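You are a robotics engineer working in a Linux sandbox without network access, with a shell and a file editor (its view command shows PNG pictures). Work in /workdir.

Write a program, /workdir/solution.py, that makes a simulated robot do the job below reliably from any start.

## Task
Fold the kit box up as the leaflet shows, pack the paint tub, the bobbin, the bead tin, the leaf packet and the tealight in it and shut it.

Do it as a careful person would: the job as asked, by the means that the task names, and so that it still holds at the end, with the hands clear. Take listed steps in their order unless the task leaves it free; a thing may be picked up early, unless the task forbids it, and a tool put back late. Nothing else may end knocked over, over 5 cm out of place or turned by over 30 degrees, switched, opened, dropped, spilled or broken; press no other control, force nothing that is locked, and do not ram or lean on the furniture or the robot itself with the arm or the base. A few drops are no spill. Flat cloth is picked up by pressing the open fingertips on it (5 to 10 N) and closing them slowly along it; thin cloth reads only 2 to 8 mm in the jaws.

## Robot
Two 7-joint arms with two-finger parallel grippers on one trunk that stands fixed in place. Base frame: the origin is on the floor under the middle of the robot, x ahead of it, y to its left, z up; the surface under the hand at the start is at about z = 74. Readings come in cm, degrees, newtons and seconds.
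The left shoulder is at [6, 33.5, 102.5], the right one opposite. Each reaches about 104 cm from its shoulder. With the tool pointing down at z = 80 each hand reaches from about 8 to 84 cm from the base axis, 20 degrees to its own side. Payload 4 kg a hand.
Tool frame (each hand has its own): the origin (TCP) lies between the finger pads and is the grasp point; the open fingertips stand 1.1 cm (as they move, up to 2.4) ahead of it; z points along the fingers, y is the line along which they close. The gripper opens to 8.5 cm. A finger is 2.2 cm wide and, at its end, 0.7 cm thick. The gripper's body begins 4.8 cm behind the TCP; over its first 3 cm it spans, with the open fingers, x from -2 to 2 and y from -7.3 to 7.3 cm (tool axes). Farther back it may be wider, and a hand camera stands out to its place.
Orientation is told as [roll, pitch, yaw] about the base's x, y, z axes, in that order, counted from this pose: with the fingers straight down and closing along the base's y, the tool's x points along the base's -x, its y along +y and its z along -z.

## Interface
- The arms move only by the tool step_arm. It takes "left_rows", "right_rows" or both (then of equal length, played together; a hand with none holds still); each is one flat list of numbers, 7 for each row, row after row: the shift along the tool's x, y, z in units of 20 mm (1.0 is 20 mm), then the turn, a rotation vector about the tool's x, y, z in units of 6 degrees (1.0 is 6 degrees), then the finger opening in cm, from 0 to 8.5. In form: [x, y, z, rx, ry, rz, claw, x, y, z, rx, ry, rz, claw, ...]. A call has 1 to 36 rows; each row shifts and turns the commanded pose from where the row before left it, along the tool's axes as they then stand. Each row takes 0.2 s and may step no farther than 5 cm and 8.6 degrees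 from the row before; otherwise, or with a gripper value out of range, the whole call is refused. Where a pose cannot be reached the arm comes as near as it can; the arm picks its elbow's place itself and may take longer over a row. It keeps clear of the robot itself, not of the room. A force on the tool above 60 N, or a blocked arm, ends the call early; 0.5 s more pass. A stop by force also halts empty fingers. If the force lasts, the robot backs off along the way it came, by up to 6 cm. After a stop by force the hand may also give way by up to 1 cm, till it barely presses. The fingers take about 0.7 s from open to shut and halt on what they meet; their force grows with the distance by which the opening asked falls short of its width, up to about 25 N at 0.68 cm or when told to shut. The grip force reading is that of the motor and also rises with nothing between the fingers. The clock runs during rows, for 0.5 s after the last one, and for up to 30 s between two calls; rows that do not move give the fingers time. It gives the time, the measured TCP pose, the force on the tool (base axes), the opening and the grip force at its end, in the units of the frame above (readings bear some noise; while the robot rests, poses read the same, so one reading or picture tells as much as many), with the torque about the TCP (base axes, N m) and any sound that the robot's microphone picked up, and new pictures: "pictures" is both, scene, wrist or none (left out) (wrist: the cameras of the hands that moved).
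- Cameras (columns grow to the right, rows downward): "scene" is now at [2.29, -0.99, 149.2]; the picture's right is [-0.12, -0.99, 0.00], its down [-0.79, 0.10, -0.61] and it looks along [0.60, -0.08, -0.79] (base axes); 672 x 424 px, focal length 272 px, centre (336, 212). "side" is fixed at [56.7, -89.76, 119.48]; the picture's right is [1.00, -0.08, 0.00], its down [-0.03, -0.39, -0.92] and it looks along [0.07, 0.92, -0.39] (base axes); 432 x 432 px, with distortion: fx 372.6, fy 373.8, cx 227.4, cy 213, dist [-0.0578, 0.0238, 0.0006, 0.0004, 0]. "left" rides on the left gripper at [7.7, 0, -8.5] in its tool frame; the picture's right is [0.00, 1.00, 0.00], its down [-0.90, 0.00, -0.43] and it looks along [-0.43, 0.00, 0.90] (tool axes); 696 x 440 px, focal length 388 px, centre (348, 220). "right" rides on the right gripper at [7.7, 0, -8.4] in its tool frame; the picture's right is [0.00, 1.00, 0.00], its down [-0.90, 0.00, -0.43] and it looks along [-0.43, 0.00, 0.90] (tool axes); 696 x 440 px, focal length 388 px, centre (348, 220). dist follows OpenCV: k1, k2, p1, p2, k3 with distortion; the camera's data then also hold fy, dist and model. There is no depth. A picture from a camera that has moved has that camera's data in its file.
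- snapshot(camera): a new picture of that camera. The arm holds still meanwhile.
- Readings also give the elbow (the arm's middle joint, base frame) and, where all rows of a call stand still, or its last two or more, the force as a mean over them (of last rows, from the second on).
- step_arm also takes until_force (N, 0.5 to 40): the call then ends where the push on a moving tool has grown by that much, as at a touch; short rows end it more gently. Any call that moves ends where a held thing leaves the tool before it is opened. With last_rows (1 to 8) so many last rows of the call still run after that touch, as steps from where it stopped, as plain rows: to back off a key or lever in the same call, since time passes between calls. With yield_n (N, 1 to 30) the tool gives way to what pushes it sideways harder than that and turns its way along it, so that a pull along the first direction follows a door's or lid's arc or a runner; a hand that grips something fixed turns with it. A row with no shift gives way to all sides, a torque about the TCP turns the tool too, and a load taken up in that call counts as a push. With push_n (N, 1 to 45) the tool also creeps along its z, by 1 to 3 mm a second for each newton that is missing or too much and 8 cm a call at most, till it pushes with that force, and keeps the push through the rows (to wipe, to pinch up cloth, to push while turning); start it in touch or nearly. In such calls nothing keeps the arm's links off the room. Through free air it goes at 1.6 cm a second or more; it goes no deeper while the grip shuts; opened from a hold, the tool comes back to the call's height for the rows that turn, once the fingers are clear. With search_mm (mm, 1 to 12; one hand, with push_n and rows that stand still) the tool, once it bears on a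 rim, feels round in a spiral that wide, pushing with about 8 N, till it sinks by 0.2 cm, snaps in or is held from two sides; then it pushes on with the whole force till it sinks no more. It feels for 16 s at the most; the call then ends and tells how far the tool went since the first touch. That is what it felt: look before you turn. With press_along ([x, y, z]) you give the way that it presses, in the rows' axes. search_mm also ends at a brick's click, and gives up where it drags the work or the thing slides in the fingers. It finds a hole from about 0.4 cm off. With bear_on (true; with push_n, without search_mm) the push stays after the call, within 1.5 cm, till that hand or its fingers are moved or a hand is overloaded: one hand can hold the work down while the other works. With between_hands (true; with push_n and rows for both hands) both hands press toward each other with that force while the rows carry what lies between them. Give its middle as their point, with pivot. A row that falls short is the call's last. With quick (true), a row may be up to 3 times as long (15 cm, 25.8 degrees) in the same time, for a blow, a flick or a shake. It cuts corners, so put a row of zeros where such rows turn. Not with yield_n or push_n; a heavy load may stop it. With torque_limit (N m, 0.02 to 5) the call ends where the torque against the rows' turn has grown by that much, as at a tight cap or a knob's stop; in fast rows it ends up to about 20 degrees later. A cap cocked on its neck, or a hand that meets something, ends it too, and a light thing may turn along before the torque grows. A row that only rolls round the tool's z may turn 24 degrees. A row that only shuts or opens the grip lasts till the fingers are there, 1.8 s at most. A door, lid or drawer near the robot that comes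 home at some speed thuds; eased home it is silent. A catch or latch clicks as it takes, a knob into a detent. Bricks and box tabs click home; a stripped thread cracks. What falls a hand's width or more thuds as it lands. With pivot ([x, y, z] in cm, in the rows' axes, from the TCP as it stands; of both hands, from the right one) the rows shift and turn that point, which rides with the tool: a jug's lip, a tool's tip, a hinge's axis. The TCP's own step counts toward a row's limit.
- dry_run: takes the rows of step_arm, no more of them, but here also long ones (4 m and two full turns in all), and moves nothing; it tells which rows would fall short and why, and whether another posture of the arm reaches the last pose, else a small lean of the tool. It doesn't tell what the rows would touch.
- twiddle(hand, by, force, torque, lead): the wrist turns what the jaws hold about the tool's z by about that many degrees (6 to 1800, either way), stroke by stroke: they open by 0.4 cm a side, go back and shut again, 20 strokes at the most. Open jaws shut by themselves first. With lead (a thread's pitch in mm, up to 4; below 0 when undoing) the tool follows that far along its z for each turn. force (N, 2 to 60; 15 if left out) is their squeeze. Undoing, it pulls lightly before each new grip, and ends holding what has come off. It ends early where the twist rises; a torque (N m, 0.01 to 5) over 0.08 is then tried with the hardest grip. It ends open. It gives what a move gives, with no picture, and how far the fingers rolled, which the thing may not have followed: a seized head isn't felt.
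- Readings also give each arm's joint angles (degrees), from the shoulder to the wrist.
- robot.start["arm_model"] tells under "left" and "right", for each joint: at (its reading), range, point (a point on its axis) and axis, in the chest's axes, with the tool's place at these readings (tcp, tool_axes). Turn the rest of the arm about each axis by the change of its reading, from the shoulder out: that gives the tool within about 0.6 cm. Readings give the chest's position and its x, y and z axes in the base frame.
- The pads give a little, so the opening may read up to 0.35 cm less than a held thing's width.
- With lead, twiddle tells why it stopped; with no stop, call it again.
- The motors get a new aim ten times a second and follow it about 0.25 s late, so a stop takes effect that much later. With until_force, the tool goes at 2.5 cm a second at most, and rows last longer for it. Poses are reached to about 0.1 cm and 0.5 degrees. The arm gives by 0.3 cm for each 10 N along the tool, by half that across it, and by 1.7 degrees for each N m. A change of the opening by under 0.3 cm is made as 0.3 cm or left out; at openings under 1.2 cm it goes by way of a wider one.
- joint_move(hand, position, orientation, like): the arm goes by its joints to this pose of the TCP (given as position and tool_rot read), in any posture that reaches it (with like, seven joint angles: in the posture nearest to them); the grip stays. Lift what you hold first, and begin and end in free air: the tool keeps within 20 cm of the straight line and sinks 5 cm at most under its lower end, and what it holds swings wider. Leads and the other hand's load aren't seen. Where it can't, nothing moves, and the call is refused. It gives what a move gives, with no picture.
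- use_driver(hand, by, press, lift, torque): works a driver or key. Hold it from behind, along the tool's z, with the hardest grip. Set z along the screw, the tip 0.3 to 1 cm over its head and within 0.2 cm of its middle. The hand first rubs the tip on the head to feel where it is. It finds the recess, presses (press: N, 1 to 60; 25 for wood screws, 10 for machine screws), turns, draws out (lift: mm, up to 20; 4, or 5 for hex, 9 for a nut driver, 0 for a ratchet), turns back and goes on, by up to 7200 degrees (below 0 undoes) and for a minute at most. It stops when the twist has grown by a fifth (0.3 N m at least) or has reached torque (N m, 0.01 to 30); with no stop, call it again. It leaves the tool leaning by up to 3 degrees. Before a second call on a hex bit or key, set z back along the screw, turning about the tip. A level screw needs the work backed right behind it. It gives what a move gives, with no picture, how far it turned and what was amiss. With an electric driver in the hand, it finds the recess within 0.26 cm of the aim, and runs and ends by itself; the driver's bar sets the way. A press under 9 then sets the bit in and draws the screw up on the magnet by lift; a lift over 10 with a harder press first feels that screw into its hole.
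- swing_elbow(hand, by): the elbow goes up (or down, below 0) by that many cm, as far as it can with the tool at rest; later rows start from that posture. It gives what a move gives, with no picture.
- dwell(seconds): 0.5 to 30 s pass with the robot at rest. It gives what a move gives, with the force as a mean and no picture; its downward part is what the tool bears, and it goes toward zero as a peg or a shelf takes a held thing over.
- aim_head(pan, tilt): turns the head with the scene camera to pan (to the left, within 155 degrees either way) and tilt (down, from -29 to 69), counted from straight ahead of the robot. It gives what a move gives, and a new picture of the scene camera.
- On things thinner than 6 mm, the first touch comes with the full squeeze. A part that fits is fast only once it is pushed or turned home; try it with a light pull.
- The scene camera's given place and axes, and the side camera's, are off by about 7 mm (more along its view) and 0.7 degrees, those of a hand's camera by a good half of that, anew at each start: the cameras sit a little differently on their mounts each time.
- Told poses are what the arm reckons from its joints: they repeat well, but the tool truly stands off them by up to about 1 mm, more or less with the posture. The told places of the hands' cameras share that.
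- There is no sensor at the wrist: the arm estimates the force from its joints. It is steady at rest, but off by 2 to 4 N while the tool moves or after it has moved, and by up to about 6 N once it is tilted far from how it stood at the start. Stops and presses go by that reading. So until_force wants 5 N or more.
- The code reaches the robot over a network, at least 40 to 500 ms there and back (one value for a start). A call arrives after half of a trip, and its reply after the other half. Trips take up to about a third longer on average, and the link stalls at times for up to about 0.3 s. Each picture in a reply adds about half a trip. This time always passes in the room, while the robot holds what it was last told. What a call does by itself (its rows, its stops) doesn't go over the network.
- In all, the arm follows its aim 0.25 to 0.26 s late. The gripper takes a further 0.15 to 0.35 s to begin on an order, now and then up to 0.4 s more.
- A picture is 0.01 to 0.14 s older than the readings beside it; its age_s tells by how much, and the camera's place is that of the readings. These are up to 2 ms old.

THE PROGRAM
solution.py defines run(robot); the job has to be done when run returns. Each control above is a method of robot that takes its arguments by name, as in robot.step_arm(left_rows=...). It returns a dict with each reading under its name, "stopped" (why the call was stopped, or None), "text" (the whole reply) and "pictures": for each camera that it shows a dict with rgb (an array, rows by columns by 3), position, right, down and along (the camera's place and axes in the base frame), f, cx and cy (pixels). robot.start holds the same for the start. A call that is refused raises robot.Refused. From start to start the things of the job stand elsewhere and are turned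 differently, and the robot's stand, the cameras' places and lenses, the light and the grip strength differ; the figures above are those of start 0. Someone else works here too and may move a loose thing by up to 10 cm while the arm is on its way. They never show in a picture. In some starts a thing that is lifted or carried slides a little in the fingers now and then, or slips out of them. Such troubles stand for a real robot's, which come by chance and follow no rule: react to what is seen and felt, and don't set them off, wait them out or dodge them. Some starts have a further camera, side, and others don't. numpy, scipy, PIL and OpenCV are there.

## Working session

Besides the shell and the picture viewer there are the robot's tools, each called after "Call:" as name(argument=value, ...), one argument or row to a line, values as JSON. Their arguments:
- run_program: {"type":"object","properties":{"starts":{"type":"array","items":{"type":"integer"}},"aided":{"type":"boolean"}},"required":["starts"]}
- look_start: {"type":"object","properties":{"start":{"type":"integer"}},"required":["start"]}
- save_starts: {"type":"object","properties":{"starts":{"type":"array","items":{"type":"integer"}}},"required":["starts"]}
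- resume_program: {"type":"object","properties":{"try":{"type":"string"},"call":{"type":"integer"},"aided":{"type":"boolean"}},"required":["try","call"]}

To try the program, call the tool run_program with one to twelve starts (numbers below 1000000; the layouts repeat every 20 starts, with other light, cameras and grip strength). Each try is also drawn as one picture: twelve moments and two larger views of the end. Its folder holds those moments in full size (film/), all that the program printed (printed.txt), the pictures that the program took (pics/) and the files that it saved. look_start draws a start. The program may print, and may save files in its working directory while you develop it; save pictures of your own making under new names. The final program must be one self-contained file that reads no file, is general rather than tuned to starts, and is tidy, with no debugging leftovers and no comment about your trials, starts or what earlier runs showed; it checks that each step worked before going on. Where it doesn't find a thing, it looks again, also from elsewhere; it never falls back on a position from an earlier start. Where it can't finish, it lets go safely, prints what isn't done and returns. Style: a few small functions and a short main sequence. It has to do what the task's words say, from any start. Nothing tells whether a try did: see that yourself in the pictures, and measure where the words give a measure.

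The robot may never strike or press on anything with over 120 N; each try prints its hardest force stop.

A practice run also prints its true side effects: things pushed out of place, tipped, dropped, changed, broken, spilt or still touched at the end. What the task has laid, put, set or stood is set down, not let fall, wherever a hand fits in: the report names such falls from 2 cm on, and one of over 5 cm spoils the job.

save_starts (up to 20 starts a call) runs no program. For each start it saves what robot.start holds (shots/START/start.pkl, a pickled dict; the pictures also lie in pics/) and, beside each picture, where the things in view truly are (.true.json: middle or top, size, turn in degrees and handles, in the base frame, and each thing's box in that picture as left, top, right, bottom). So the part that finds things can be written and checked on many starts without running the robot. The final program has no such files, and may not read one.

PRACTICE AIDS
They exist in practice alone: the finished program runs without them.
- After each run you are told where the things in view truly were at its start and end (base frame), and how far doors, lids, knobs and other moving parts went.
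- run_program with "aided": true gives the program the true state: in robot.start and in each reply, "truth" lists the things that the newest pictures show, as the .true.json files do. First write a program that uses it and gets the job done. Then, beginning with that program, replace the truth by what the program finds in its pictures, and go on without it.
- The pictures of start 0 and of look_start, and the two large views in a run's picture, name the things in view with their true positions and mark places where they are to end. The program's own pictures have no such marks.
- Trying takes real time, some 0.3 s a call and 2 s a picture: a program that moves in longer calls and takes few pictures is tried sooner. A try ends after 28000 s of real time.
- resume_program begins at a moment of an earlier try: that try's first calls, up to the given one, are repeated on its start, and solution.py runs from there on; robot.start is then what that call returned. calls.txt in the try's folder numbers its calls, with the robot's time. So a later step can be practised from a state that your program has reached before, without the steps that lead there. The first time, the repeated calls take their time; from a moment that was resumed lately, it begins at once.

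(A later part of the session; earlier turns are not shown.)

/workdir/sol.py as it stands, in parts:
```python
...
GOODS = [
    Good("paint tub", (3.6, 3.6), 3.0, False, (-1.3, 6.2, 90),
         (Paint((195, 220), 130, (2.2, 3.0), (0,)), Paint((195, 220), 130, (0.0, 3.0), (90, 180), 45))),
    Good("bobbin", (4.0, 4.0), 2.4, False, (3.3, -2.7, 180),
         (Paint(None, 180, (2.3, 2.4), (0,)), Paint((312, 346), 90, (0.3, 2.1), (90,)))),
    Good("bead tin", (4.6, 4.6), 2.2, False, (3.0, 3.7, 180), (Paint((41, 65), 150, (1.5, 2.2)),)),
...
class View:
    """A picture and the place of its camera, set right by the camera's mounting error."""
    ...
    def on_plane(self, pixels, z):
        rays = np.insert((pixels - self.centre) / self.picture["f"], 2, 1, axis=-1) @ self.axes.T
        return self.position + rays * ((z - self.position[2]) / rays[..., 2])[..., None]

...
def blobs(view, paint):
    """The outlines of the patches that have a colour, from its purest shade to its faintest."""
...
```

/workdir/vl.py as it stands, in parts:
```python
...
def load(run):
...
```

Call:
run_program(
  starts=[1001,2004,3005,4009,5010,6013,7016,8019,9007,10012],
)

```text
start 1001: the program ran to its end; ended at 773 s after 410 calls; force stops 0; side effects: none; picture: runs/088_start1001/film.png
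truly, at the start (base frame, cm): kit box middle [52.5, -13.0, 74.1], turned -90.0 degrees; paint tub middle [61.0, 21.0, 76.4], turned -90.0 degrees; kit box inside top [52.7, -13.0, 74.3], turned -90.0 degrees; bobbin middle [61.0, 11.0, 76.1], turned -90.0 degrees; bead tin middle [53.5, 16.0, 76.0], turned -90.0 degrees; leaf packet middle [46.0, 21.0, 75.9], turned -90.0 degrees; tealight middle [46.0, 10.5, 76.4], turned -90.0 degrees; goods work board middle [53.5, 16.0, 74.4], turned -90.0 degrees; kit box right side middle [52.5, -25.1, 74.1], turned to 0.0 degrees (shut 90.0, open 0.0); kit box right front ear middle [42.8, -25.1, 74.1], turned to -0.0 degrees (shut 90.0, open 0.0); kit box front wall middle [42.9, -13.0, 74.1], turned to -0.0 degrees (shut 90.0, open 0.0); kit box wall top middle [40.1, -13.0, 74.1], turned to -0.0 degrees (shut 90.0, open 0.0); kit box right back ear middle [62.1, -25.1, 74.1], turned to 0.0 degrees (shut 90.0, open 0.0); kit box back wall middle [62.2, -13.0, 74.1], turned to -0.0 degrees (shut 90.0, open 0.0); kit box inner wall middle [37.4, -13.0, 74.1], turned to -0.0 degrees (shut 90.0, open 0.0); kit box left side middle [52.5, -0.9, 74.1], turned to 0.0 degrees (shut 90.0, open 0.0)
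truly, at the end (base frame, cm): kit box middle [45.5, -13.5, 74.1], turned -90.0 degrees; paint tub middle [44.1, -7.2, 75.8], turned -93.0 degrees; kit box inside top [45.7, -13.5, 74.3], turned -90.0 degrees; bobbin middle [48.6, -16.2, 75.5], turned -90.0 degrees; bead tin middle [48.3, -9.9, 75.4], turned -90.0 degrees; leaf packet middle [43.4, -13.5, 75.3], turned 0.0 degrees; tealight middle [44.6, -19.6, 75.8], turned -90.0 degrees; kit box right lid wing middle [45.9, -22.8, 77.1], turned to 88.2 degrees (shut 90.0, open 0.0); kit box right side middle [45.5, -23.2, 76.6], turned to 89.3 degrees (shut 90.0, open 0.0); kit box right front ear middle [38.7, -20.3, 76.6], turned to 89.6 degrees (shut 90.0, open 0.0); kit box left lid wing middle [45.9, -4.3, 77.1], turned to 88.2 degrees (shut 90.0, open 0.0); kit box left side middle [45.5, -3.9, 76.6], turned to 89.3 degrees (shut 90.0, open 0.0); kit box left front ear middle [38.7, -6.8, 76.6], turned to 89.6 degrees (shut 90.0, open 0.0); kit box wall top middle [38.6, -13.6, 79.1], turned to 87.4 degrees (shut 90.0, open 0.0); kit box right back ear middle [52.4, -20.5, 76.6], turned to 89.5 degrees (shut 90.0, open 0.0); kit box left back ear middle [52.3, -6.6, 76.6], turned to 89.5 degrees (shut 90.0, open 0.0)
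truly, parts that move: kit box right side turns from 90 (shut) to 0 (open) degrees: 0 at the start, 0 to 148 on the way, 89.3 at the end; kit box right front ear turns from 90 (shut) to 0 (open) degrees: -0 at the start, -32.8 to 162.3 on the way, 89.6 at the end; kit box front wall turns from 90 (shut) to 0 (open) degrees: -0 at the start, -0 to 91.2 on the way, 89.5 at the end; kit box wall top turns from 90 (shut) to 0 (open) degrees: -0 at the start, -0 to 97.3 on the way, 87.4 at the end; kit box right back ear turns from 90 (shut) to 0 (open) degrees: 0 at the start, -32.8 to 161.3 on the way, 89.5 at the end; kit box back wall turns from 90 (shut) to 0 (open) degrees: -0 at the start, -0.1 to 90.7 on the way, 36.4 at the end; kit box inner wall turns from 90 (shut) to 0 (open) degrees: -0 at the start, -0 to 108.8 on the way, 92.9 at the end; kit box left side turns from 90 (shut) to 0 (open) degrees: 0 at the start, 0 to 148.7 on the way, 89.3 at the end
The box is folded, packed and shut.

start 2004: the program ran to its end; ended at 792 s after 398 calls; force stops 0; side effects: none; picture: runs/088_start2004/film.png
truly, at the start (base frame, cm): kit box middle [47.5, -18.0, 74.1], turned -90.0 degrees; paint tub middle [59.0, 16.8, 76.4], turned -90.0 degrees; kit box inside top [47.7, -18.0, 74.3], turned -90.0 degrees; bobbin middle [59.0, 6.8, 76.1], turned -90.0 degrees; bead tin middle [51.5, 11.8, 76.0], turned -90.0 degrees; leaf packet middle [44.0, 16.9, 75.9], turned -90.0 degrees; tealight middle [44.0, 6.4, 76.4], turned -90.0 degrees; kit box back wall middle [57.2, -18.0, 74.1], turned to -0.0 degrees (shut 90.0, open 0.0); kit box right side middle [47.5, -30.1, 74.1], turned to 0.0 degrees (shut 90.0, open 0.0); kit box right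 back ear middle [57.1, -30.1, 74.1], turned to 0.0 degrees (shut 90.0, open 0.0); kit box front wall middle [37.9, -18.0, 74.1], turned to -0.0 degrees (shut 90.0, open 0.0); goods work board middle [51.5, 11.8, 74.4], turned -90.0 degrees; kit box left side middle [47.5, -5.9, 74.1], turned to 0.0 degrees (shut 90.0, open 0.0); kit box left back ear middle [57.1, -5.9, 74.1], turned to 0.0 degrees (shut 90.0, open 0.0); kit box lid middle [66.3, -18.0, 74.1], turned to 0.0 degrees (shut 90.0, open 0.0); kit box wall top middle [35.1, -18.0, 74.1], turned to -0.0 degrees (shut 90.0, open 0.0)
truly, at the end (base frame, cm): kit box middle [45.4, -18.5, 74.1], turned -90.0 degrees; paint tub middle [43.9, -12.2, 75.8], turned -90.0 degrees; kit box inside top [45.6, -18.5, 74.3], turned -90.0 degrees; bobbin middle [48.8, -21.1, 75.5], turned -90.0 degrees; bead tin middle [48.4, -14.7, 75.4], turned -90.0 degrees; leaf packet middle [43.6, -18.5, 75.3], turned 1.0 degrees; tealight middle [44.9, -24.6, 75.8], turned -90.0 degrees; kit box right lid wing middle [45.9, -27.8, 77.2], turned to 89.1 degrees (shut 90.0, open 0.0); kit box right side middle [45.5, -28.2, 76.6], turned to 89.3 degrees (shut 90.0, open 0.0); kit box right front ear middle [38.6, -25.3, 76.6], turned to 89.6 degrees (shut 90.0, open 0.0); kit box left lid wing middle [45.8, -9.3, 77.2], turned to 88.1 degrees (shut 90.0, open 0.0); kit box left side middle [45.3, -8.9, 76.6], turned to 89.3 degrees (shut 90.0, open 0.0); kit box left front ear middle [38.5, -11.8, 76.6], turned to 89.6 degrees (shut 90.0, open 0.0); kit box wall top middle [38.6, -18.6, 79.1], turned to 82.9 degrees (shut 90.0, open 0.0); kit box right back ear middle [52.3, -25.4, 76.6], turned to 89.5 degrees (shut 90.0, open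 0.0); kit box lid middle [46.1, -18.5, 79.0], turned to 92.8 degrees (shut 90.0, open 0.0)
truly, parts that move: kit box back wall turns from 90 (shut) to 0 (open) degrees: -0 at the start, -0 to 90.8 on the way, 36 at the end; kit box right side turns from 90 (shut) to 0 (open) degrees: 0 at the start, 0 to 150.4 on the way, 89.3 at the end; kit box right back ear turns from 90 (shut) to 0 (open) degrees: 0 at the start, -42.7 to 161.2 on the way, 89.5 at the end; kit box front wall turns from 90 (shut) to 0 (open) degrees: -0 at the start, -0 to 90.9 on the way, 89.5 at the end; kit box left side turns from 90 (shut) to 0 (open) degrees: 0 at the start, 0 to 147 on the way, 89.3 at the end; kit box left back ear turns from 90 (shut) to 0 (open) degrees: 0 at the start, -28.3 to 164.4 on the way, 89.5 at the end; kit box lid turns from 90 (shut) to 0 (open) degrees: 0 at the start, -0.6 to 92.8 on the way, 92.8 at the end; kit box wall top turns from 90 (shut) to 0 (open) degrees: -0 at the start, -0 to 97.7 on the way, 82.9 at the end
The box is folded, packed and shut.

start 3005: the program ran to its end; ended at 770 s after 390 calls; force stops 0; side effects: none; picture: runs/088_start3005/film.png
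truly, at the start (base frame, cm): kit box middle [57.5, -13.0, 74.1], turned -90.0 degrees; paint tub middle [69.4, 21.2, 76.4], turned -91.0 degrees; kit box inside top [57.7, -13.0, 74.3], turned -90.0 degrees; bobbin middle [69.2, 11.2, 76.1], turned -91.0 degrees; bead tin middle [61.8, 16.4, 76.0], turned -91.0 degrees; leaf packet middle [54.4, 21.5, 75.9], turned -91.0 degrees; tealight middle [54.2, 11.0, 76.4], turned -91.0 degrees; kit box front wall middle [47.9, -13.0, 74.1], turned to -0.0 degrees (shut 90.0, open 0.0); kit box wall top middle [45.1, -13.0, 74.1], turned to -0.0 degrees (shut 90.0, open 0.0); kit box right front ear middle [47.8, -25.1, 74.1], turned to -0.0 degrees (shut 90.0, open 0.0); kit box right side middle [57.5, -25.1, 74.1], turned to 0.0 degrees (shut 90.0, open 0.0); kit box inner wall middle [42.4, -13.0, 74.1], turned to -0.0 degrees (shut 90.0, open 0.0); kit box back wall middle [67.2, -13.0, 74.1], turned to -0.0 degrees (shut 90.0, open 0.0); kit box left front ear middle [47.8, -0.9, 74.1], turned to -0.0 degrees (shut 90.0, open 0.0); kit box right back ear middle [67.1, -25.1, 74.1], turned to 0.0 degrees (shut 90.0, open 0.0); kit box left side middle [57.5, -0.9, 74.1], turned to 0.0 degrees (shut 90.0, open 0.0)
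truly, at the end (base frame, cm): kit box middle [45.5, -13.5, 74.1], turned -90.0 degrees; paint tub middle [44.0, -7.1, 75.8], turned -91.0 degrees; kit box inside top [45.7, -13.5, 74.3], turned -90.0 degrees; bobbin middle [48.6, -16.2, 75.5], turned -91.0 degrees; bead tin middle [48.3, -9.8, 75.4], turned -91.0 degrees; leaf packet middle [43.4, -13.5, 75.3], turned 0.0 degrees; tealight middle [44.7, -19.6, 75.8], turned -91.0 degrees; kit box right lid wing middle [45.9, -22.8, 77.2], turned to 88.3 degrees (shut 90.0, open 0.0); kit box right side middle [45.5, -23.2, 76.6], turned to 89.3 degrees (shut 90.0, open 0.0); kit box right front ear middle [38.7, -20.3, 76.6], turned to 89.6 degrees (shut 90.0, open 0.0); kit box left lid wing middle [45.9, -4.2, 77.2], turned to 87.8 degrees (shut 90.0, open 0.0); kit box left side middle [45.5, -3.8, 76.6], turned to 89.3 degrees (shut 90.0, open 0.0); kit box left front ear middle [38.6, -6.8, 76.6], turned to 89.6 degrees (shut 90.0, open 0.0); kit box wall top middle [38.6, -13.5, 79.1], turned to 87.5 degrees (shut 90.0, open 0.0); kit box right back ear middle [52.4, -20.4, 76.6], turned to 89.4 degrees (shut 90.0, open 0.0); kit box left back ear middle [52.3, -6.6, 76.6], turned to 89.4 degrees (shut 90.0, open 0.0)
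truly, parts that move: kit box front wall turns from 90 (shut) to 0 (open) degrees: -0 at the start, -0 to 91.1 on the way, 89.5 at the end; kit box wall top turns from 90 (shut) to 0 (open) degrees: -0 at the start, -0 to 98.1 on the way, 87.5 at the end; kit box right front ear turns from 90 (shut) to 0 (open) degrees: -0 at the start, -35.6 to 160 on the way, 89.6 at the end; kit box right side turns from 90 (shut) to 0 (open) degrees: 0 at the start, 0 to 148.8 on the way, 89.3 at the end; kit box inner wall turns from 90 (shut) to 0 (open) degrees: -0 at the start, -0 to 110.8 on the way, 93 at the end; kit box back wall turns from 90 (shut) to 0 (open) degrees: -0 at the start, -0 to 90.8 on the way, 36.1 at the end; kit box left front ear turns from 90 (shut) to 0 (open) degrees: -0 at the start, -29.6 to 162.3 on the way, 89.6 at the end; kit box right back ear turns from 90 (shut) to 0 (open) degrees: 0 at the start, -35.6 to 162.4 on the way, 89.4 at the end
The box is folded, packed and shut.

start 4009: the program ran to its end; ended at 768 s after 393 calls; force stops 0; side effects: none; picture: runs/088_start4009/film.png
truly, at the start (base frame, cm): kit box middle [52.5, -18.0, 74.1], turned -90.0 degrees; paint tub middle [61.0, 16.0, 76.4], turned -90.0 degrees; kit box inside top [52.7, -18.0, 74.3], turned -90.0 degrees; bobbin middle [61.0, 6.0, 76.1], turned -90.0 degrees; bead tin middle [53.5, 11.0, 76.0], turned -90.0 degrees; leaf packet middle [46.0, 16.0, 75.9], turned -90.0 degrees; tealight middle [46.0, 5.5, 76.4], turned -90.0 degrees; kit box front wall middle [42.9, -18.0, 74.1], turned to -0.0 degrees (shut 90.0, open 0.0); kit box back wall middle [62.2, -18.0, 74.1], turned to -0.0 degrees (shut 90.0, open 0.0); kit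 box wall top middle [40.1, -18.0, 74.1], turned to -0.0 degrees (shut 90.0, open 0.0); kit box right side middle [52.5, -30.1, 74.1], turned to 0.0 degrees (shut 90.0, open 0.0); kit box left side middle [52.5, -5.9, 74.1], turned to 0.0 degrees (shut 90.0, open 0.0); kit box inner wall middle [37.4, -18.0, 74.1], turned to -0.0 degrees (shut 90.0, open 0.0); kit box right front ear middle [42.8, -30.1, 74.1], turned to -0.0 degrees (shut 90.0, open 0.0); kit box left front ear middle [42.8, -5.9, 74.1], turned to -0.0 degrees (shut 90.0, open 0.0); kit box right back ear middle [62.1, -30.1, 74.1], turned to 0.0 degrees (shut 90.0, open 0.0)
truly, at the end (base frame, cm): kit box middle [45.6, -18.5, 74.1], turned -90.0 degrees; paint tub middle [44.3, -12.2, 75.8], turned -90.0 degrees; kit box inside top [45.8, -18.5, 74.3], turned -90.0 degrees; bobbin middle [48.9, -21.2, 75.5], turned -90.0 degrees; bead tin middle [48.5, -14.8, 75.4], turned -90.0 degrees; leaf packet middle [43.5, -18.5, 75.3], turned 0.0 degrees; tealight middle [44.9, -24.6, 75.8], turned -90.0 degrees; kit box right lid wing middle [46.0, -27.8, 77.2], turned to 88.1 degrees (shut 90.0, open 0.0); kit box right side middle [45.6, -28.2, 76.6], turned to 89.3 degrees (shut 90.0, open 0.0); kit box right front ear middle [38.8, -25.3, 76.6], turned to 89.6 degrees (shut 90.0, open 0.0); kit box left lid wing middle [46.0, -9.2, 77.2], turned to 88.0 degrees (shut 90.0, open 0.0); kit box left side middle [45.5, -8.8, 76.6], turned to 89.3 degrees (shut 90.0, open 0.0); kit box left front ear middle [38.7, -11.8, 76.6], turned to 89.6 degrees (shut 90.0, open 0.0); kit box wall top middle [38.7, -18.5, 79.1], turned to 87.9 degrees (shut 90.0, open 0.0); kit box right back ear middle [52.5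, -25.4, 76.6], turned to 89.5 degrees (shut 90.0, open 0.0); kit box left back ear middle [52.4, -11.5, 76.6], turned to 89.5 degrees (shut 90.0, open 0.0)
truly, parts that move: kit box front wall turns from 90 (shut) to 0 (open) degrees: -0 at the start, -0 to 91 on the way, 89.4 at the end; kit box back wall turns from 90 (shut) to 0 (open) degrees: -0 at the start, -0.1 to 90.9 on the way, 36.1 at the end; kit box wall top turns from 90 (shut) to 0 (open) degrees: -0 at the start, -0 to 97.8 on the way, 87.9 at the end; kit box right side turns from 90 (shut) to 0 (open) degrees: 0 at the start, 0 to 149.4 on the way, 89.3 at the end; kit box left side turns from 90 (shut) to 0 (open) degrees: 0 at the start, 0 to 147.4 on the way, 89.3 at the end; kit box inner wall turns from 90 (shut) to 0 (open) degrees: -0 at the start, -0 to 108.4 on the way, 91.8 at the end; kit box right front ear turns from 90 (shut) to 0 (open) degrees: -0 at the start, -38.2 to 163.2 on the way, 89.6 at the end; kit box left front ear turns from 90 (shut) to 0 (open) degrees: -0 at the start, -29.9 to 160.9 on the way, 89.6 at the end
The box is folded, packed and shut.

start 5010: the program ran to its end; ended at 850 s after 400 calls; force stops 0; side effects: none; picture: runs/088_start5010/film.png
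truly, at the start (base frame, cm): kit box middle [52.5, -28.0, 74.1], turned -90.0 degrees; paint tub middle [61.6, 6.5, 76.4], turned -90.0 degrees; kit box inside top [52.7, -28.0, 74.3], turned -90.0 degrees; bobbin middle [61.7, -3.5, 76.1], turned -90.0 degrees; bead tin middle [54.1, 1.4, 76.0], turned -90.0 degrees; leaf packet middle [46.6, 6.4, 75.9], turned -90.0 degrees; tealight middle [46.7, -4.1, 76.4], turned -90.0 degrees; goods work board middle [54.1, 1.4, 74.4], turned -90.0 degrees; kit box front wall middle [42.9, -28.0, 74.1], turned to -0.0 degrees (shut 90.0, open 0.0); kit box wall top middle [40.1, -28.0, 74.1], turned to -0.0 degrees (shut 90.0, open 0.0); kit box inner wall middle [37.4, -28.0, 74.1], turned to -0.0 degrees (shut 90.0, open 0.0); kit box right front ear middle [42.8, -40.1, 74.1], turned to -0.0 degrees (shut 90.0, open 0.0); kit box right side middle [52.5, -40.1, 74.1], turned to 0.0 degrees (shut 90.0, open 0.0); kit box left front ear middle [42.8, -15.9, 74.1], turned to -0.0 degrees (shut 90.0, open 0.0); kit box left side middle [52.5, -15.9, 74.1], turned to 0.0 degrees (shut 90.0, open 0.0); kit box back wall middle [62.2, -28.0, 74.1], turned to -0.0 degrees (shut 90.0, open 0.0)
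truly, at the end (base frame, cm): kit box middle [45.6, -29.0, 74.1], turned -90.0 degrees; paint tub middle [44.4, -22.6, 75.8], turned -90.0 degrees; kit box inside top [45.8, -29.0, 74.3], turned -90.0 degrees; bobbin middle [49.0, -31.3, 75.5], turned -89.0 degrees; bead tin middle [48.5, -25.3, 75.4], turned -90.0 degrees; leaf packet middle [43.6, -28.9, 75.3], turned 0.0 degrees; tealight middle [45.1, -34.9, 75.8], turned -90.0 degrees; kit box right lid wing middle [46.1, -38.2, 77.1], turned to 88.6 degrees (shut 90.0, open 0.0); kit box right side middle [45.7, -38.6, 76.6], turned to 89.4 degrees (shut 90.0, open 0.0); kit box right front ear middle [38.8, -35.7, 76.6], turned to 89.6 degrees (shut 90.0, open 0.0); kit box left lid wing middle [46.0, -19.7, 77.1], turned to 88.5 degrees (shut 90.0, open 0.0); kit box left side middle [45.6, -19.3, 76.6], turned to 89.4 degrees (shut 90.0, open 0.0); kit box left front ear middle [38.7, -22.2, 76.6], turned to 89.6 degrees (shut 90.0, open 0.0); kit box wall top middle [38.8, -29.0, 79.1], turned to 87.0 degrees (shut 90.0, open 0.0); kit box right back ear middle [52.5, -35.8, 76.6], turned to 89.5 degrees (shut 90.0, open 0.0); kit box left back ear middle [52.4, -22.0, 76.6], turned to 89.5 degrees (shut 90.0, open 0.0)
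truly, parts that move: kit box front wall turns from 90 (shut) to 0 (open) degrees: -0 at the start, -0 to 90.8 on the way, 89.5 at the end; kit box wall top turns from 90 (shut) to 0 (open) degrees: -0 at the start, -0 to 97.1 on the way, 87 at the end; kit box inner wall turns from 90 (shut) to 0 (open) degrees: -0 at the start, -0 to 107.7 on the way, 93.5 at the end; kit box right front ear turns from 90 (shut) to 0 (open) degrees: -0 at the start, -43 to 163.3 on the way, 89.6 at the end; kit box right side turns from 90 (shut) to 0 (open) degrees: 0 at the start, 0 to 150.4 on the way, 89.4 at the end; kit box left front ear turns from 90 (shut) to 0 (open) degrees: -0 at the start, -29.2 to 161.6 on the way, 89.6 at the end; kit box left side turns from 90 (shut) to 0 (open) degrees: 0 at the start, 0 to 147.2 on the way, 89.4 at the end; kit box back wall turns from 90 (shut) to 0 (open) degrees: -0 at the start, -0 to 90.7 on the way, 36.6 at the end
The box is folded, packed and shut.

start 6013: the program ran to its end; ended at 917 s after 407 calls; force stops 0; side effects: none; picture: runs/088_start6013/film.png
truly, at the start (base frame, cm): kit box middle [52.5, -23.0, 74.1], turned -90.0 degrees; paint tub middle [59.5, 11.6, 76.4], turned -88.0 degrees; kit box inside top [52.7, -23.0, 74.3], turned -90.0 degrees; bobbin middle [59.8, 1.6, 76.1], turned -88.0 degrees; bead tin middle [52.2, 6.3, 76.0], turned -88.0 degrees; leaf packet middle [44.5, 11.1, 75.9], turned -88.0 degrees; tealight middle [44.8, 0.6, 76.4], turned -88.0 degrees; goods work board middle [52.2, 6.3, 74.4], turned -88.0 degrees; kit box front wall middle [42.9, -23.0, 74.1], turned to -0.0 degrees (shut 90.0, open 0.0); kit box right front ear middle [42.8, -35.1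, 74.1], turned to -0.0 degrees (shut 90.0, open 0.0); kit box wall top middle [40.1, -23.0, 74.1], turned to -0.0 degrees (shut 90.0, open 0.0); kit box right side middle [52.5, -35.1, 74.1], turned to 0.0 degrees (shut 90.0, open 0.0); kit box inner wall middle [37.4, -23.0, 74.1], turned to -0.0 degrees (shut 90.0, open 0.0); kit box right back ear middle [62.1, -35.1, 74.1], turned to 0.0 degrees (shut 90.0, open 0.0); kit box back wall middle [62.2, -23.0, 74.1], turned to -0.0 degrees (shut 90.0, open 0.0); kit box left front ear middle [42.8, -10.9, 74.1], turned to -0.0 degrees (shut 90.0, open 0.0)
truly, at the end (base frame, cm): kit box middle [45.7, -23.8, 74.1], turned -90.0 degrees; paint tub middle [44.5, -17.5, 75.8], turned -88.0 degrees; kit box inside top [45.8, -23.8, 74.3], turned -90.0 degrees; bobbin middle [48.9, -26.6, 75.5], turned -88.0 degrees; bead tin middle [48.7, -20.0, 75.4], turned -88.0 degrees; leaf packet middle [43.8, -23.9, 75.3], turned 0.0 degrees; tealight middle [45.0, -29.8, 75.8], turned -88.0 degrees; kit box right lid wing middle [46.1, -33.1, 77.1], turned to 88.6 degrees (shut 90.0, open 0.0); kit box right side middle [45.7, -33.5, 76.6], turned to 89.4 degrees (shut 90.0, open 0.0); kit box right front ear middle [38.8, -30.5, 76.6], turned to 89.6 degrees (shut 90.0, open 0.0); kit box left lid wing middle [46.1, -14.6, 77.1], turned to 88.6 degrees (shut 90.0, open 0.0); kit box left side middle [45.7, -14.1, 76.6], turned to 89.4 degrees (shut 90.0, open 0.0); kit box left front ear middle [38.8, -17.0, 76.6], turned to 89.6 degrees (shut 90.0, open 0.0); kit box wall top middle [38.8, -23.8, 79.1], turned to 85.8 degrees (shut 90.0, open 0.0); kit box right back ear middle [52.5, -30.7, 76.6], turned to 89.5 degrees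 (shut 90.0, open 0.0); kit box left back ear middle [52.5, -16.9, 76.6], turned to 89.5 degrees (shut 90.0, open 0.0)
truly, parts that move: kit box front wall turns from 90 (shut) to 0 (open) degrees: -0 at the start, -0 to 90.6 on the way, 89.5 at the end; kit box right front ear turns from 90 (shut) to 0 (open) degrees: -0 at the start, -46.1 to 164.4 on the way, 89.6 at the end; kit box wall top turns from 90 (shut) to 0 (open) degrees: -0 at the start, -0 to 98.1 on the way, 85.8 at the end; kit box right side turns from 90 (shut) to 0 (open) degrees: 0 at the start, 0 to 151.2 on the way, 89.4 at the end; kit box inner wall turns from 90 (shut) to 0 (open) degrees: -0 at the start, -0 to 110.8 on the way, 94.7 at the end; kit box right back ear turns from 90 (shut) to 0 (open) degrees: 0 at the start, -46 to 163.1 on the way, 89.5 at the end; kit box back wall turns from 90 (shut) to 0 (open) degrees: -0 at the start, -0.3 to 90.8 on the way, 37 at the end; kit box left front ear turns from 90 (shut) to 0 (open) degrees: -0 at the start, -27.9 to 162 on the way, 89.6 at the end
The box is folded, packed and shut.

start 7016: the program ran to its end; ended at 801 s after 394 calls; force stops 0; side effects: none; picture: runs/088_start7016/film.png
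truly, at the start (base frame, cm): kit box middle [47.5, -18.0, 74.1], turned -90.0 degrees; paint tub middle [56.0, 16.0, 76.4], turned -90.0 degrees; kit box inside top [47.7, -18.0, 74.3], turned -90.0 degrees; bobbin middle [56.0, 6.0, 76.1], turned -90.0 degrees; bead tin middle [48.5, 11.0, 76.0], turned -90.0 degrees; leaf packet middle [41.0, 16.0, 75.9], turned -90.0 degrees; tealight middle [41.0, 5.5, 76.4], turned -90.0 degrees; goods work board middle [48.5, 11.0, 74.4], turned -90.0 degrees; kit box front wall middle [37.9, -18.0, 74.1], turned to -0.0 degrees (shut 90.0, open 0.0); kit box wall top middle [35.1, -18.0, 74.1], turned to -0.0 degrees (shut 90.0, open 0.0); kit box inner wall middle [32.4, -18.0, 74.1], turned to -0.0 degrees (shut 90.0, open 0.0); kit box left side middle [47.5, -5.9, 74.1], turned to 0.0 degrees (shut 90.0, open 0.0); kit box left front ear middle [37.8, -5.9, 74.1], turned to -0.0 degrees (shut 90.0, open 0.0); kit box right side middle [47.5, -30.1, 74.1], turned to 0.0 degrees (shut 90.0, open 0.0); kit box right front ear middle [37.8, -30.1, 74.1], turned to -0.0 degrees (shut 90.0, open 0.0); kit box back wall middle [57.2, -18.0, 74.1], turned to -0.0 degrees (shut 90.0, open 0.0)
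truly, at the end (base frame, cm): kit box middle [45.5, -18.4, 74.1], turned -90.0 degrees; paint tub middle [44.4, -12.1, 75.8], turned -90.0 degrees; kit box inside top [45.7, -18.4, 74.3], turned -90.0 degrees; bobbin middle [48.9, -21.1, 75.5], turned -90.0 degrees; bead tin middle [48.6, -14.7, 75.4], turned -90.0 degrees; leaf packet middle [43.5, -18.4, 75.3], turned 0.0 degrees; tealight middle [44.8, -24.5, 75.8], turned -90.0 degrees; kit box right side middle [45.5, -28.1, 76.6], turned to 89.4 degrees (shut 90.0, open 0.0); kit box right lid wing middle [46.0, -27.7, 77.1], turned to 88.5 degrees (shut 90.0, open 0.0); kit box right front ear middle [38.7, -25.2, 76.6], turned to 89.6 degrees (shut 90.0, open 0.0); kit box left lid wing middle [45.9, -9.2, 77.1], turned to 87.8 degrees (shut 90.0, open 0.0); kit box left side middle [45.5, -8.8, 76.6], turned to 89.4 degrees (shut 90.0, open 0.0); kit box left front ear middle [38.7, -11.7, 76.6], turned to 89.6 degrees (shut 90.0, open 0.0); goods work board middle [48.5, 11.0, 74.4], turned -90.0 degrees; kit box wall top middle [38.7, -18.4, 79.1], turned to 88.9 degrees (shut 90.0, open 0.0); kit box right back ear middle [52.4, -25.4, 76.6], turned to 89.4 degrees (shut 90.0, open 0.0)
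truly, parts that move: kit box front wall turns from 90 (shut) to 0 (open) degrees: -0 at the start, -0 to 90.9 on the way, 89.5 at the end; kit box wall top turns from 90 (shut) to 0 (open) degrees: -0 at the start, -0 to 98.2 on the way, 88.9 at the end; kit box inner wall turns from 90 (shut) to 0 (open) degrees: -0 at the start, -0 to 109.5 on the way, 91.6 at the end; kit box left side turns from 90 (shut) to 0 (open) degrees: 0 at the start, 0 to 147.5 on the way, 89.4 at the end; kit box left front ear turns from 90 (shut) to 0 (open) degrees: -0 at the start, -30.7 to 161.1 on the way, 89.6 at the end; kit box right side turns from 90 (shut) to 0 (open) degrees: 0 at the start, 0 to 149.2 on the way, 89.4 at the end; kit box right front ear turns from 90 (shut) to 0 (open) degrees: -0 at the start, -38 to 161 on the way, 89.6 at the end; kit box back wall turns from 90 (shut) to 0 (open) degrees: -0 at the start, -0 to 90.8 on the way, 35.7 at the end
The box is folded, packed and shut.

start 8019: the program ran to its end; ended at 793 s after 393 calls; force stops 0; side effects: none; picture: runs/088_start8019/film.png
truly, at the start (base frame, cm): kit box middle [47.5, -23.0, 74.1], turned -90.0 degrees; paint tub middle [56.0, 11.0, 76.4], turned -90.0 degrees; kit box inside top [47.7, -23.0, 74.3], turned -90.0 degrees; bobbin middle [56.0, 1.0, 76.1], turned -90.0 degrees; bead tin middle [48.5, 6.0, 76.0], turned -90.0 degrees; leaf packet middle [41.0, 11.0, 75.9], turned -90.0 degrees; tealight middle [41.0, 0.5, 76.4], turned -90.0 degrees; goods work board middle [48.5, 6.0, 74.4], turned -90.0 degrees; kit box front wall middle [37.9, -23.0, 74.1], turned to -0.0 degrees (shut 90.0, open 0.0); kit box wall top middle [35.1, -23.0, 74.1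], turned to -0.0 degrees (shut 90.0, open 0.0); kit box left back ear middle [57.1, -10.9, 74.1], turned to 0.0 degrees (shut 90.0, open 0.0); kit box left side middle [47.5, -10.9, 74.1], turned to 0.0 degrees (shut 90.0, open 0.0); kit box inner wall middle [32.4, -23.0, 74.1], turned to -0.0 degrees (shut 90.0, open 0.0); kit box left front ear middle [37.8, -10.9, 74.1], turned to -0.0 degrees (shut 90.0, open 0.0); kit box right front ear middle [37.8, -35.1, 74.1], turned to -0.0 degrees (shut 90.0, open 0.0); kit box back wall middle [57.2, -23.0, 74.1], turned to -0.0 degrees (shut 90.0, open 0.0)
truly, at the end (base frame, cm): kit box middle [45.4, -23.6, 74.1], turned -90.0 degrees; paint tub middle [44.0, -17.4, 75.8], turned -90.0 degrees; kit box inside top [45.6, -23.6, 74.3], turned -90.0 degrees; bobbin middle [48.4, -26.3, 75.5], turned -90.0 degrees; bead tin middle [48.0, -20.0, 75.4], turned -90.0 degrees; leaf packet middle [43.4, -23.6, 75.3], turned 0.0 degrees; tealight middle [44.6, -29.7, 75.8], turned -90.0 degrees; kit box right lid wing middle [45.8, -32.9, 77.1], turned to 88.6 degrees (shut 90.0, open 0.0); kit box right side middle [45.4, -33.3, 76.6], turned to 89.3 degrees (shut 90.0, open 0.0); kit box right front ear middle [38.6, -30.4, 76.6], turned to 89.6 degrees (shut 90.0, open 0.0); kit box left lid wing middle [45.9, -14.4, 77.1], turned to 87.8 degrees (shut 90.0, open 0.0); kit box left side middle [45.5, -14.0, 76.6], turned to 89.3 degrees (shut 90.0, open 0.0); kit box left front ear middle [38.6, -16.9, 76.6], turned to 89.6 degrees (shut 90.0, open 0.0); goods work board middle [48.5, 6.0, 74.4], turned -90.0 degrees; kit box wall top middle [38.6, -23.6, 79.1], turned to 88.0 degrees (shut 90.0, open 0.0); kit box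 right back ear middle [52.3, -30.6, 76.6], turned to 89.4 degrees (shut 90.0, open 0.0)
truly, parts that move: kit box front wall turns from 90 (shut) to 0 (open) degrees: -0 at the start, -0 to 91 on the way, 89.5 at the end; kit box wall top turns from 90 (shut) to 0 (open) degrees: -0 at the start, -0 to 98.1 on the way, 88 at the end; kit box left back ear turns from 90 (shut) to 0 (open) degrees: 0 at the start, -28.7 to 163.2 on the way, 89.4 at the end; kit box left side turns from 90 (shut) to 0 (open) degrees: 0 at the start, 0 to 147.1 on the way, 89.3 at the end; kit box inner wall turns from 90 (shut) to 0 (open) degrees: -0 at the start, -0 to 109.6 on the way, 92.5 at the end; kit box left front ear turns from 90 (shut) to 0 (open) degrees: -0 at the start, -28.7 to 161.2 on the way, 89.6 at the end; kit box right front ear turns from 90 (shut) to 0 (open) degrees: -0 at the start, -40.3 to 165.1 on the way, 89.6 at the end; kit box back wall turns from 90 (shut) to 0 (open) degrees: -0 at the start, -0.1 to 90.7 on the way, 35.7 at the end
The box is folded, packed and shut.

start 9007: the program ran to its end; ended at 828 s after 403 calls; force stops 0; side effects: none; picture: runs/088_start9007/film.png
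truly, at the start (base frame, cm): kit box middle [52.5, -13.0, 74.1], turned -90.0 degrees; paint tub middle [61.0, 21.0, 76.4], turned -90.0 degrees; kit box inside top [52.7, -13.0, 74.3], turned -90.0 degrees; bobbin middle [61.0, 11.0, 76.1], turned -90.0 degrees; bead tin middle [53.5, 16.0, 76.0], turned -90.0 degrees; leaf packet middle [46.0, 21.0, 75.9], turned -90.0 degrees; tealight middle [46.0, 10.5, 76.4], turned -90.0 degrees; kit box right side middle [52.5, -25.1, 74.1], turned to 0.0 degrees (shut 90.0, open 0.0); kit box front wall middle [42.9, -13.0, 74.1], turned to -0.0 degrees (shut 90.0, open 0.0); kit box right front ear middle [42.8, -25.1, 74.1], turned to -0.0 degrees (shut 90.0, open 0.0); kit box back wall middle [62.2, -13.0, 74.1], turned to -0.0 degrees (shut 90.0, open 0.0); kit box wall top middle [40.1, -13.0, 74.1], turned to -0.0 degrees (shut 90.0, open 0.0); goods work board middle [53.5, 16.0, 74.4], turned -90.0 degrees; kit box right back ear middle [62.1, -25.1, 74.1], turned to 0.0 degrees (shut 90.0, open 0.0); kit box inner wall middle [37.4, -13.0, 74.1], turned to -0.0 degrees (shut 90.0, open 0.0); kit box left side middle [52.5, -0.9, 74.1], turned to 0.0 degrees (shut 90.0, open 0.0)
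truly, at the end (base frame, cm): kit box middle [45.5, -13.4, 74.1], turned -90.0 degrees; paint tub middle [44.1, -7.1, 75.8], turned -98.0 degrees; kit box inside top [45.6, -13.4, 74.3], turned -90.0 degrees; bobbin middle [48.7, -16.1, 75.5], turned -90.0 degrees; bead tin middle [48.2, -9.8, 75.4], turned -90.0 degrees; leaf packet middle [43.4, -13.4, 75.3], turned 0.0 degrees; tealight middle [44.7, -19.2, 75.8], turned -90.0 degrees; kit box right lid wing middle [45.9, -22.6, 77.1], turned to 88.2 degrees (shut 90.0, open 0.0); kit box right side middle [45.5, -23.1, 76.6], turned to 89.3 degrees (shut 90.0, open 0.0); kit box right front ear middle [38.6, -20.1, 76.6], turned to 89.6 degrees (shut 90.0, open 0.0); kit box left lid wing middle [45.9, -4.1, 77.1], turned to 88.5 degrees (shut 90.0, open 0.0); kit box left side middle [45.4, -3.7, 76.6], turned to 89.3 degrees (shut 90.0, open 0.0); kit box left front ear middle [38.6, -6.6, 76.6], turned to 89.6 degrees (shut 90.0, open 0.0); kit box wall top middle [38.6, -13.4, 79.1], turned to 88.9 degrees (shut 90.0, open 0.0); kit box right back ear middle [52.3, -20.3, 76.6], turned to 89.4 degrees (shut 90.0, open 0.0); kit box left back ear middle [52.3, -6.4, 76.6], turned to 89.4 degrees (shut 90.0, open 0.0)
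truly, parts that move: kit box right side turns from 90 (shut) to 0 (open) degrees: 0 at the start, 0 to 148.7 on the way, 89.3 at the end; kit box front wall turns from 90 (shut) to 0 (open) degrees: -0 at the start, -0 to 90.9 on the way, 89.5 at the end; kit box right front ear turns from 90 (shut) to 0 (open) degrees: -0 at the start, -35.8 to 162.7 on the way, 89.6 at the end; kit box back wall turns from 90 (shut) to 0 (open) degrees: -0 at the start, -0 to 90.7 on the way, 36.3 at the end; kit box wall top turns from 90 (shut) to 0 (open) degrees: -0 at the start, -0 to 97.3 on the way, 88.9 at the end; kit box right back ear turns from 90 (shut) to 0 (open) degrees: 0 at the start, -35.8 to 163.7 on the way, 89.4 at the end; kit box inner wall turns from 90 (shut) to 0 (open) degrees: -0 at the start, -0.7 to 109.1 on the way, 91.6 at the end; kit box left side turns from 90 (shut) to 0 (open) degrees: 0 at the start, 0 to 148.5 on the way, 89.3 at the end
The box is folded, packed and shut.

start 10012: the program ran to its end; ended at 809 s after 419 calls; force stops 0; side effects: none; picture: runs/088_start10012/film.png
truly, at the start (base frame, cm): kit box middle [42.5, -8.0, 74.1], turned -90.0 degrees; paint tub middle [48.7, 26.1, 76.4], turned -91.0 degrees; kit box inside top [42.7, -8.0, 74.3], turned -90.0 degrees; bobbin middle [48.6, 16.1, 76.1], turned -91.0 degrees; bead tin middle [41.2, 21.3, 76.0], turned -91.0 degrees; leaf packet middle [33.7, 26.4, 75.9], turned -91.0 degrees; tealight middle [33.6, 15.9, 76.4], turned -91.0 degrees; kit box back wall middle [52.2, -8.0, 74.1], turned to -0.0 degrees (shut 90.0, open 0.0); kit box left side middle [42.5, 4.1, 74.1], turned to 0.0 degrees (shut 90.0, open 0.0); kit box left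 back ear middle [52.1, 4.1, 74.1], turned to 0.0 degrees (shut 90.0, open 0.0); kit box front wall middle [32.9, -8.0, 74.1], turned to -0.0 degrees (shut 90.0, open 0.0); kit box right side middle [42.5, -20.1, 74.1], turned to 0.0 degrees (shut 90.0, open 0.0); kit box wall top middle [30.1, -8.0, 74.1], turned to -0.0 degrees (shut 90.0, open 0.0); kit box lid middle [61.3, -8.0, 74.1], turned to 0.0 degrees (shut 90.0, open 0.0); kit box right back ear middle [52.1, -20.1, 74.1], turned to 0.0 degrees (shut 90.0, open 0.0); kit box left front ear middle [32.8, 4.1, 74.1], turned to -0.0 degrees (shut 90.0, open 0.0)
truly, at the end (base frame, cm): kit box middle [45.6, -8.0, 74.1], turned -90.0 degrees; paint tub middle [44.3, -1.6, 75.8], turned -93.0 degrees; kit box inside top [45.8, -8.0, 74.3], turned -90.0 degrees; bobbin middle [48.8, -10.6, 75.5], turned -91.0 degrees; bead tin middle [48.5, -4.3, 75.4], turned -91.0 degrees; leaf packet middle [43.7, -7.9, 75.3], turned 0.0 degrees; tealight middle [45.0, -13.9, 75.8], turned -91.0 degrees; kit box right lid wing middle [46.0, -17.3, 77.1], turned to 88.2 degrees (shut 90.0, open 0.0); kit box right side middle [45.6, -17.7, 76.6], turned to 89.3 degrees (shut 90.0, open 0.0); kit box right front ear middle [38.7, -14.7, 76.6], turned to 89.6 degrees (shut 90.0, open 0.0); kit box left lid wing middle [46.0, 1.3, 77.1], turned to 87.8 degrees (shut 90.0, open 0.0); kit box left side middle [45.6, 1.7, 76.6], turned to 89.3 degrees (shut 90.0, open 0.0); kit box left front ear middle [38.8, -1.2, 76.6], turned to 89.6 degrees (shut 90.0, open 0.0); goods work board middle [41.2, 21.3, 74.4], turned -91.0 degrees; kit box wall top middle [38.7, -8.0, 79.1], turned to 89.2 degrees (shut 90.0, open 0.0); kit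 box right back ear middle [52.4, -15.0, 76.6], turned to 89.4 degrees (shut 90.0, open 0.0)
truly, parts that move: kit box back wall turns from 90 (shut) to 0 (open) degrees: -0 at the start, -0 to 90.6 on the way, 36 at the end; kit box left side turns from 90 (shut) to 0 (open) degrees: 0 at the start, 0 to 147.2 on the way, 89.3 at the end; kit box left back ear turns from 90 (shut) to 0 (open) degrees: 0 at the start, -29.2 to 163.1 on the way, 89.4 at the end; kit box front wall turns from 90 (shut) to 0 (open) degrees: -0 at the start, -0 to 91.2 on the way, 89.5 at the end; kit box right side turns from 90 (shut) to 0 (open) degrees: 0 at the start, 0 to 147.8 on the way, 89.3 at the end; kit box wall top turns from 90 (shut) to 0 (open) degrees: -0 at the start, -0 to 97.9 on the way, 89.2 at the end; kit box lid turns from 90 (shut) to 0 (open) degrees: 0 at the start, -0.3 to 93.3 on the way, 93.3 at the end; kit box right back ear turns from 90 (shut) to 0 (open) degrees: 0 at the start, -31.7 to 161.5 on the way, 89.4 at the end
The box is folded, packed and shut.
```

```bash
cd /workdir; md5sum solution.py runs/088_start1001/solution.py; cat runs/088_*/printed.txt | sort | uniq -c; python3 - <<'E'
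import glob,json,numpy as np
from PIL import Image,ImageDraw
ims=[]
for d in sorted(glob.glob('runs/088_*')):
    f=sorted(glob.glob(d+'/pics/*left.png'))[-1]
    im=Image.open(f).convert('RGB').crop((220,20,620,340)).resize((280,224)); ImageDraw.Draw(im).text((5,5),d[9:],fill=(255,0,0)); ims.append(im)
W=Image.new('RGB',(280*5,224*2))
for k,i in enumerate(ims): W.paste(i,(k%5*280,k//5*224))
W.save('v/a.png')
rows=[]
for s in (1001,9007,10012):
    d=f'runs/088_start{s}'; fs=sorted(glob.glob(d+'/pics/*left.png'))
    z=[json.load(open(f[:-4]+'.json'))['position'] for f in fs]
    k=[i for i in range(len(fs)-4) if np.allclose(z[i],z[i+1],atol=.05) and np.allclose(z[i],z[i+2],atol=.05)][0]
    while np.allclose(z[k],z[k+1],atol=.05): k+=1
    rows.append([Image.open(f).convert('RGB').resize((232,147)) for f in fs[k:k+6]])
W=Image.new('RGB',(232*6,147*3))
for r,row in enumerate(rows):
    for c,i in enumerate(row): W.paste(i,(c*232,r*147))
W.save('v/b.png')
E
```

```text
2a00d7774ec2b04a6549c3450de81c76  solution.py
2a00d7774ec2b04a6549c3450de81c76  runs/088_start1001/solution.py
     10 The box is folded, packed and shut.
```

View /workdir/v/a.png

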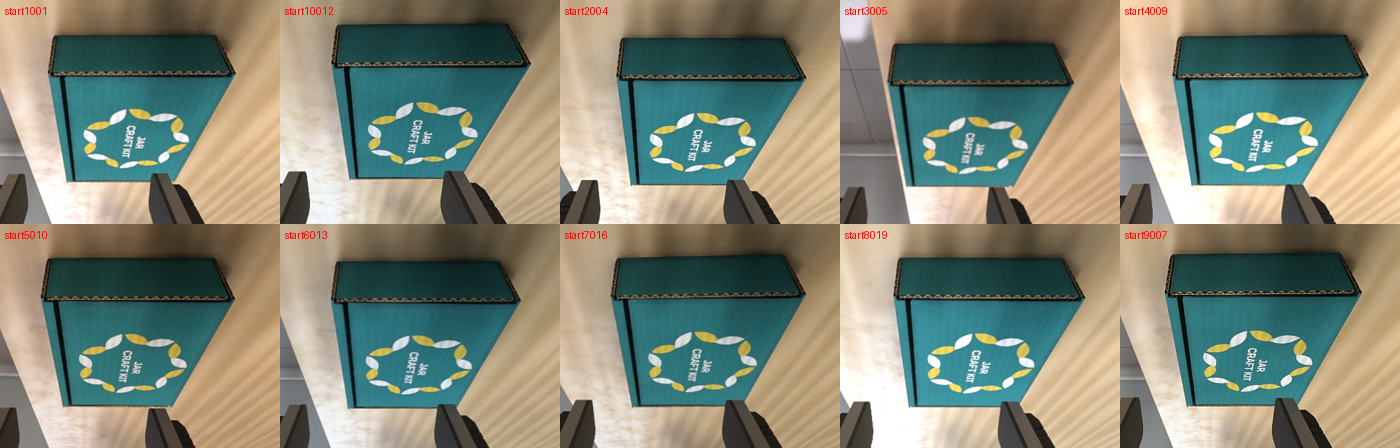

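View /workdir/v/b.png

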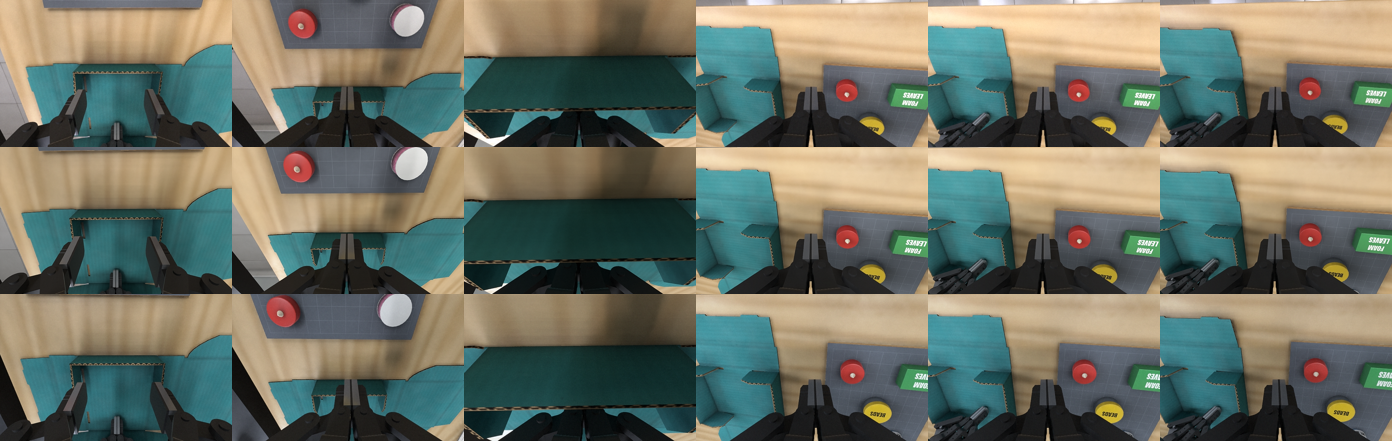

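```bash
cd /workdir && python3 - <<'E'
import glob,json,numpy as np,os
from PIL import Image
from sol import *
for d in sorted(glob.glob('runs/088_*')):
    out=[]
    for f in sorted(glob.glob(d+'/pics/*left.png')):
        m={k:(np.array(v) if isinstance(v,list) else v) for k,v in json.load(open(f[:-4]+'.json')).items()}
        m['rgb']=np.array(Image.open(f).convert('RGB')); v=View('left',m,np.zeros(6))
        for h in blobs(v,GOODS[0].paints[0]):
            p=v.on_plane(h,77.7)[:,:2]; s=np.ptp(p,axis=0)
            if 3.2<s.min() and s.max()<4.6:
                c=(p.max(0)+p.min(0))/2
                if not out or np.linalg.norm(c-out[-1][1])>1.2: out.append([os.path.basename(f)[:3],c,0])
                out[-1][2]+=1; break
    print(d[9:],' '.join(f'{n}:({c[0]:.1f},{c[1]:.1f})x{k}' for n,c,k in out))
E
```

```text
start1001 000:(60.7,21.0)x6 348:(61.9,18.1)x2 360:(44.2,-7.5)x9
start10012 000:(48.3,26.2)x10 354:(43.2,26.6)x2 367:(44.1,-2.3)x7 428:(43.4,-1.2)x1
start2004 000:(59.1,17.7)x6 348:(43.4,-12.2)x7 409:(43.4,-10.8)x1
start3005 000:(69.4,21.3)x7 341:(44.2,-6.6)x8
start4009 000:(61.1,16.3)x2 342:(43.8,-12.2)x8
start5010 000:(61.3,5.9)x6 348:(44.7,-22.6)x9
start6013 000:(59.5,11.6)x6 346:(44.3,-17.6)x9
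start7016 000:(55.7,16.5)x9 340:(43.8,-12.4)x1 366:(45.1,-12.6)x2 397:(44.1,-11.6)x6
start8019 000:(56.0,11.4)x6 340:(43.7,-17.5)x9
start9007 000:(60.5,20.8)x5 337:(58.0,20.5)x1 339:(54.9,20.4)x2 352:(44.1,-7.6)x8 413:(43.1,-6.9)x1
```

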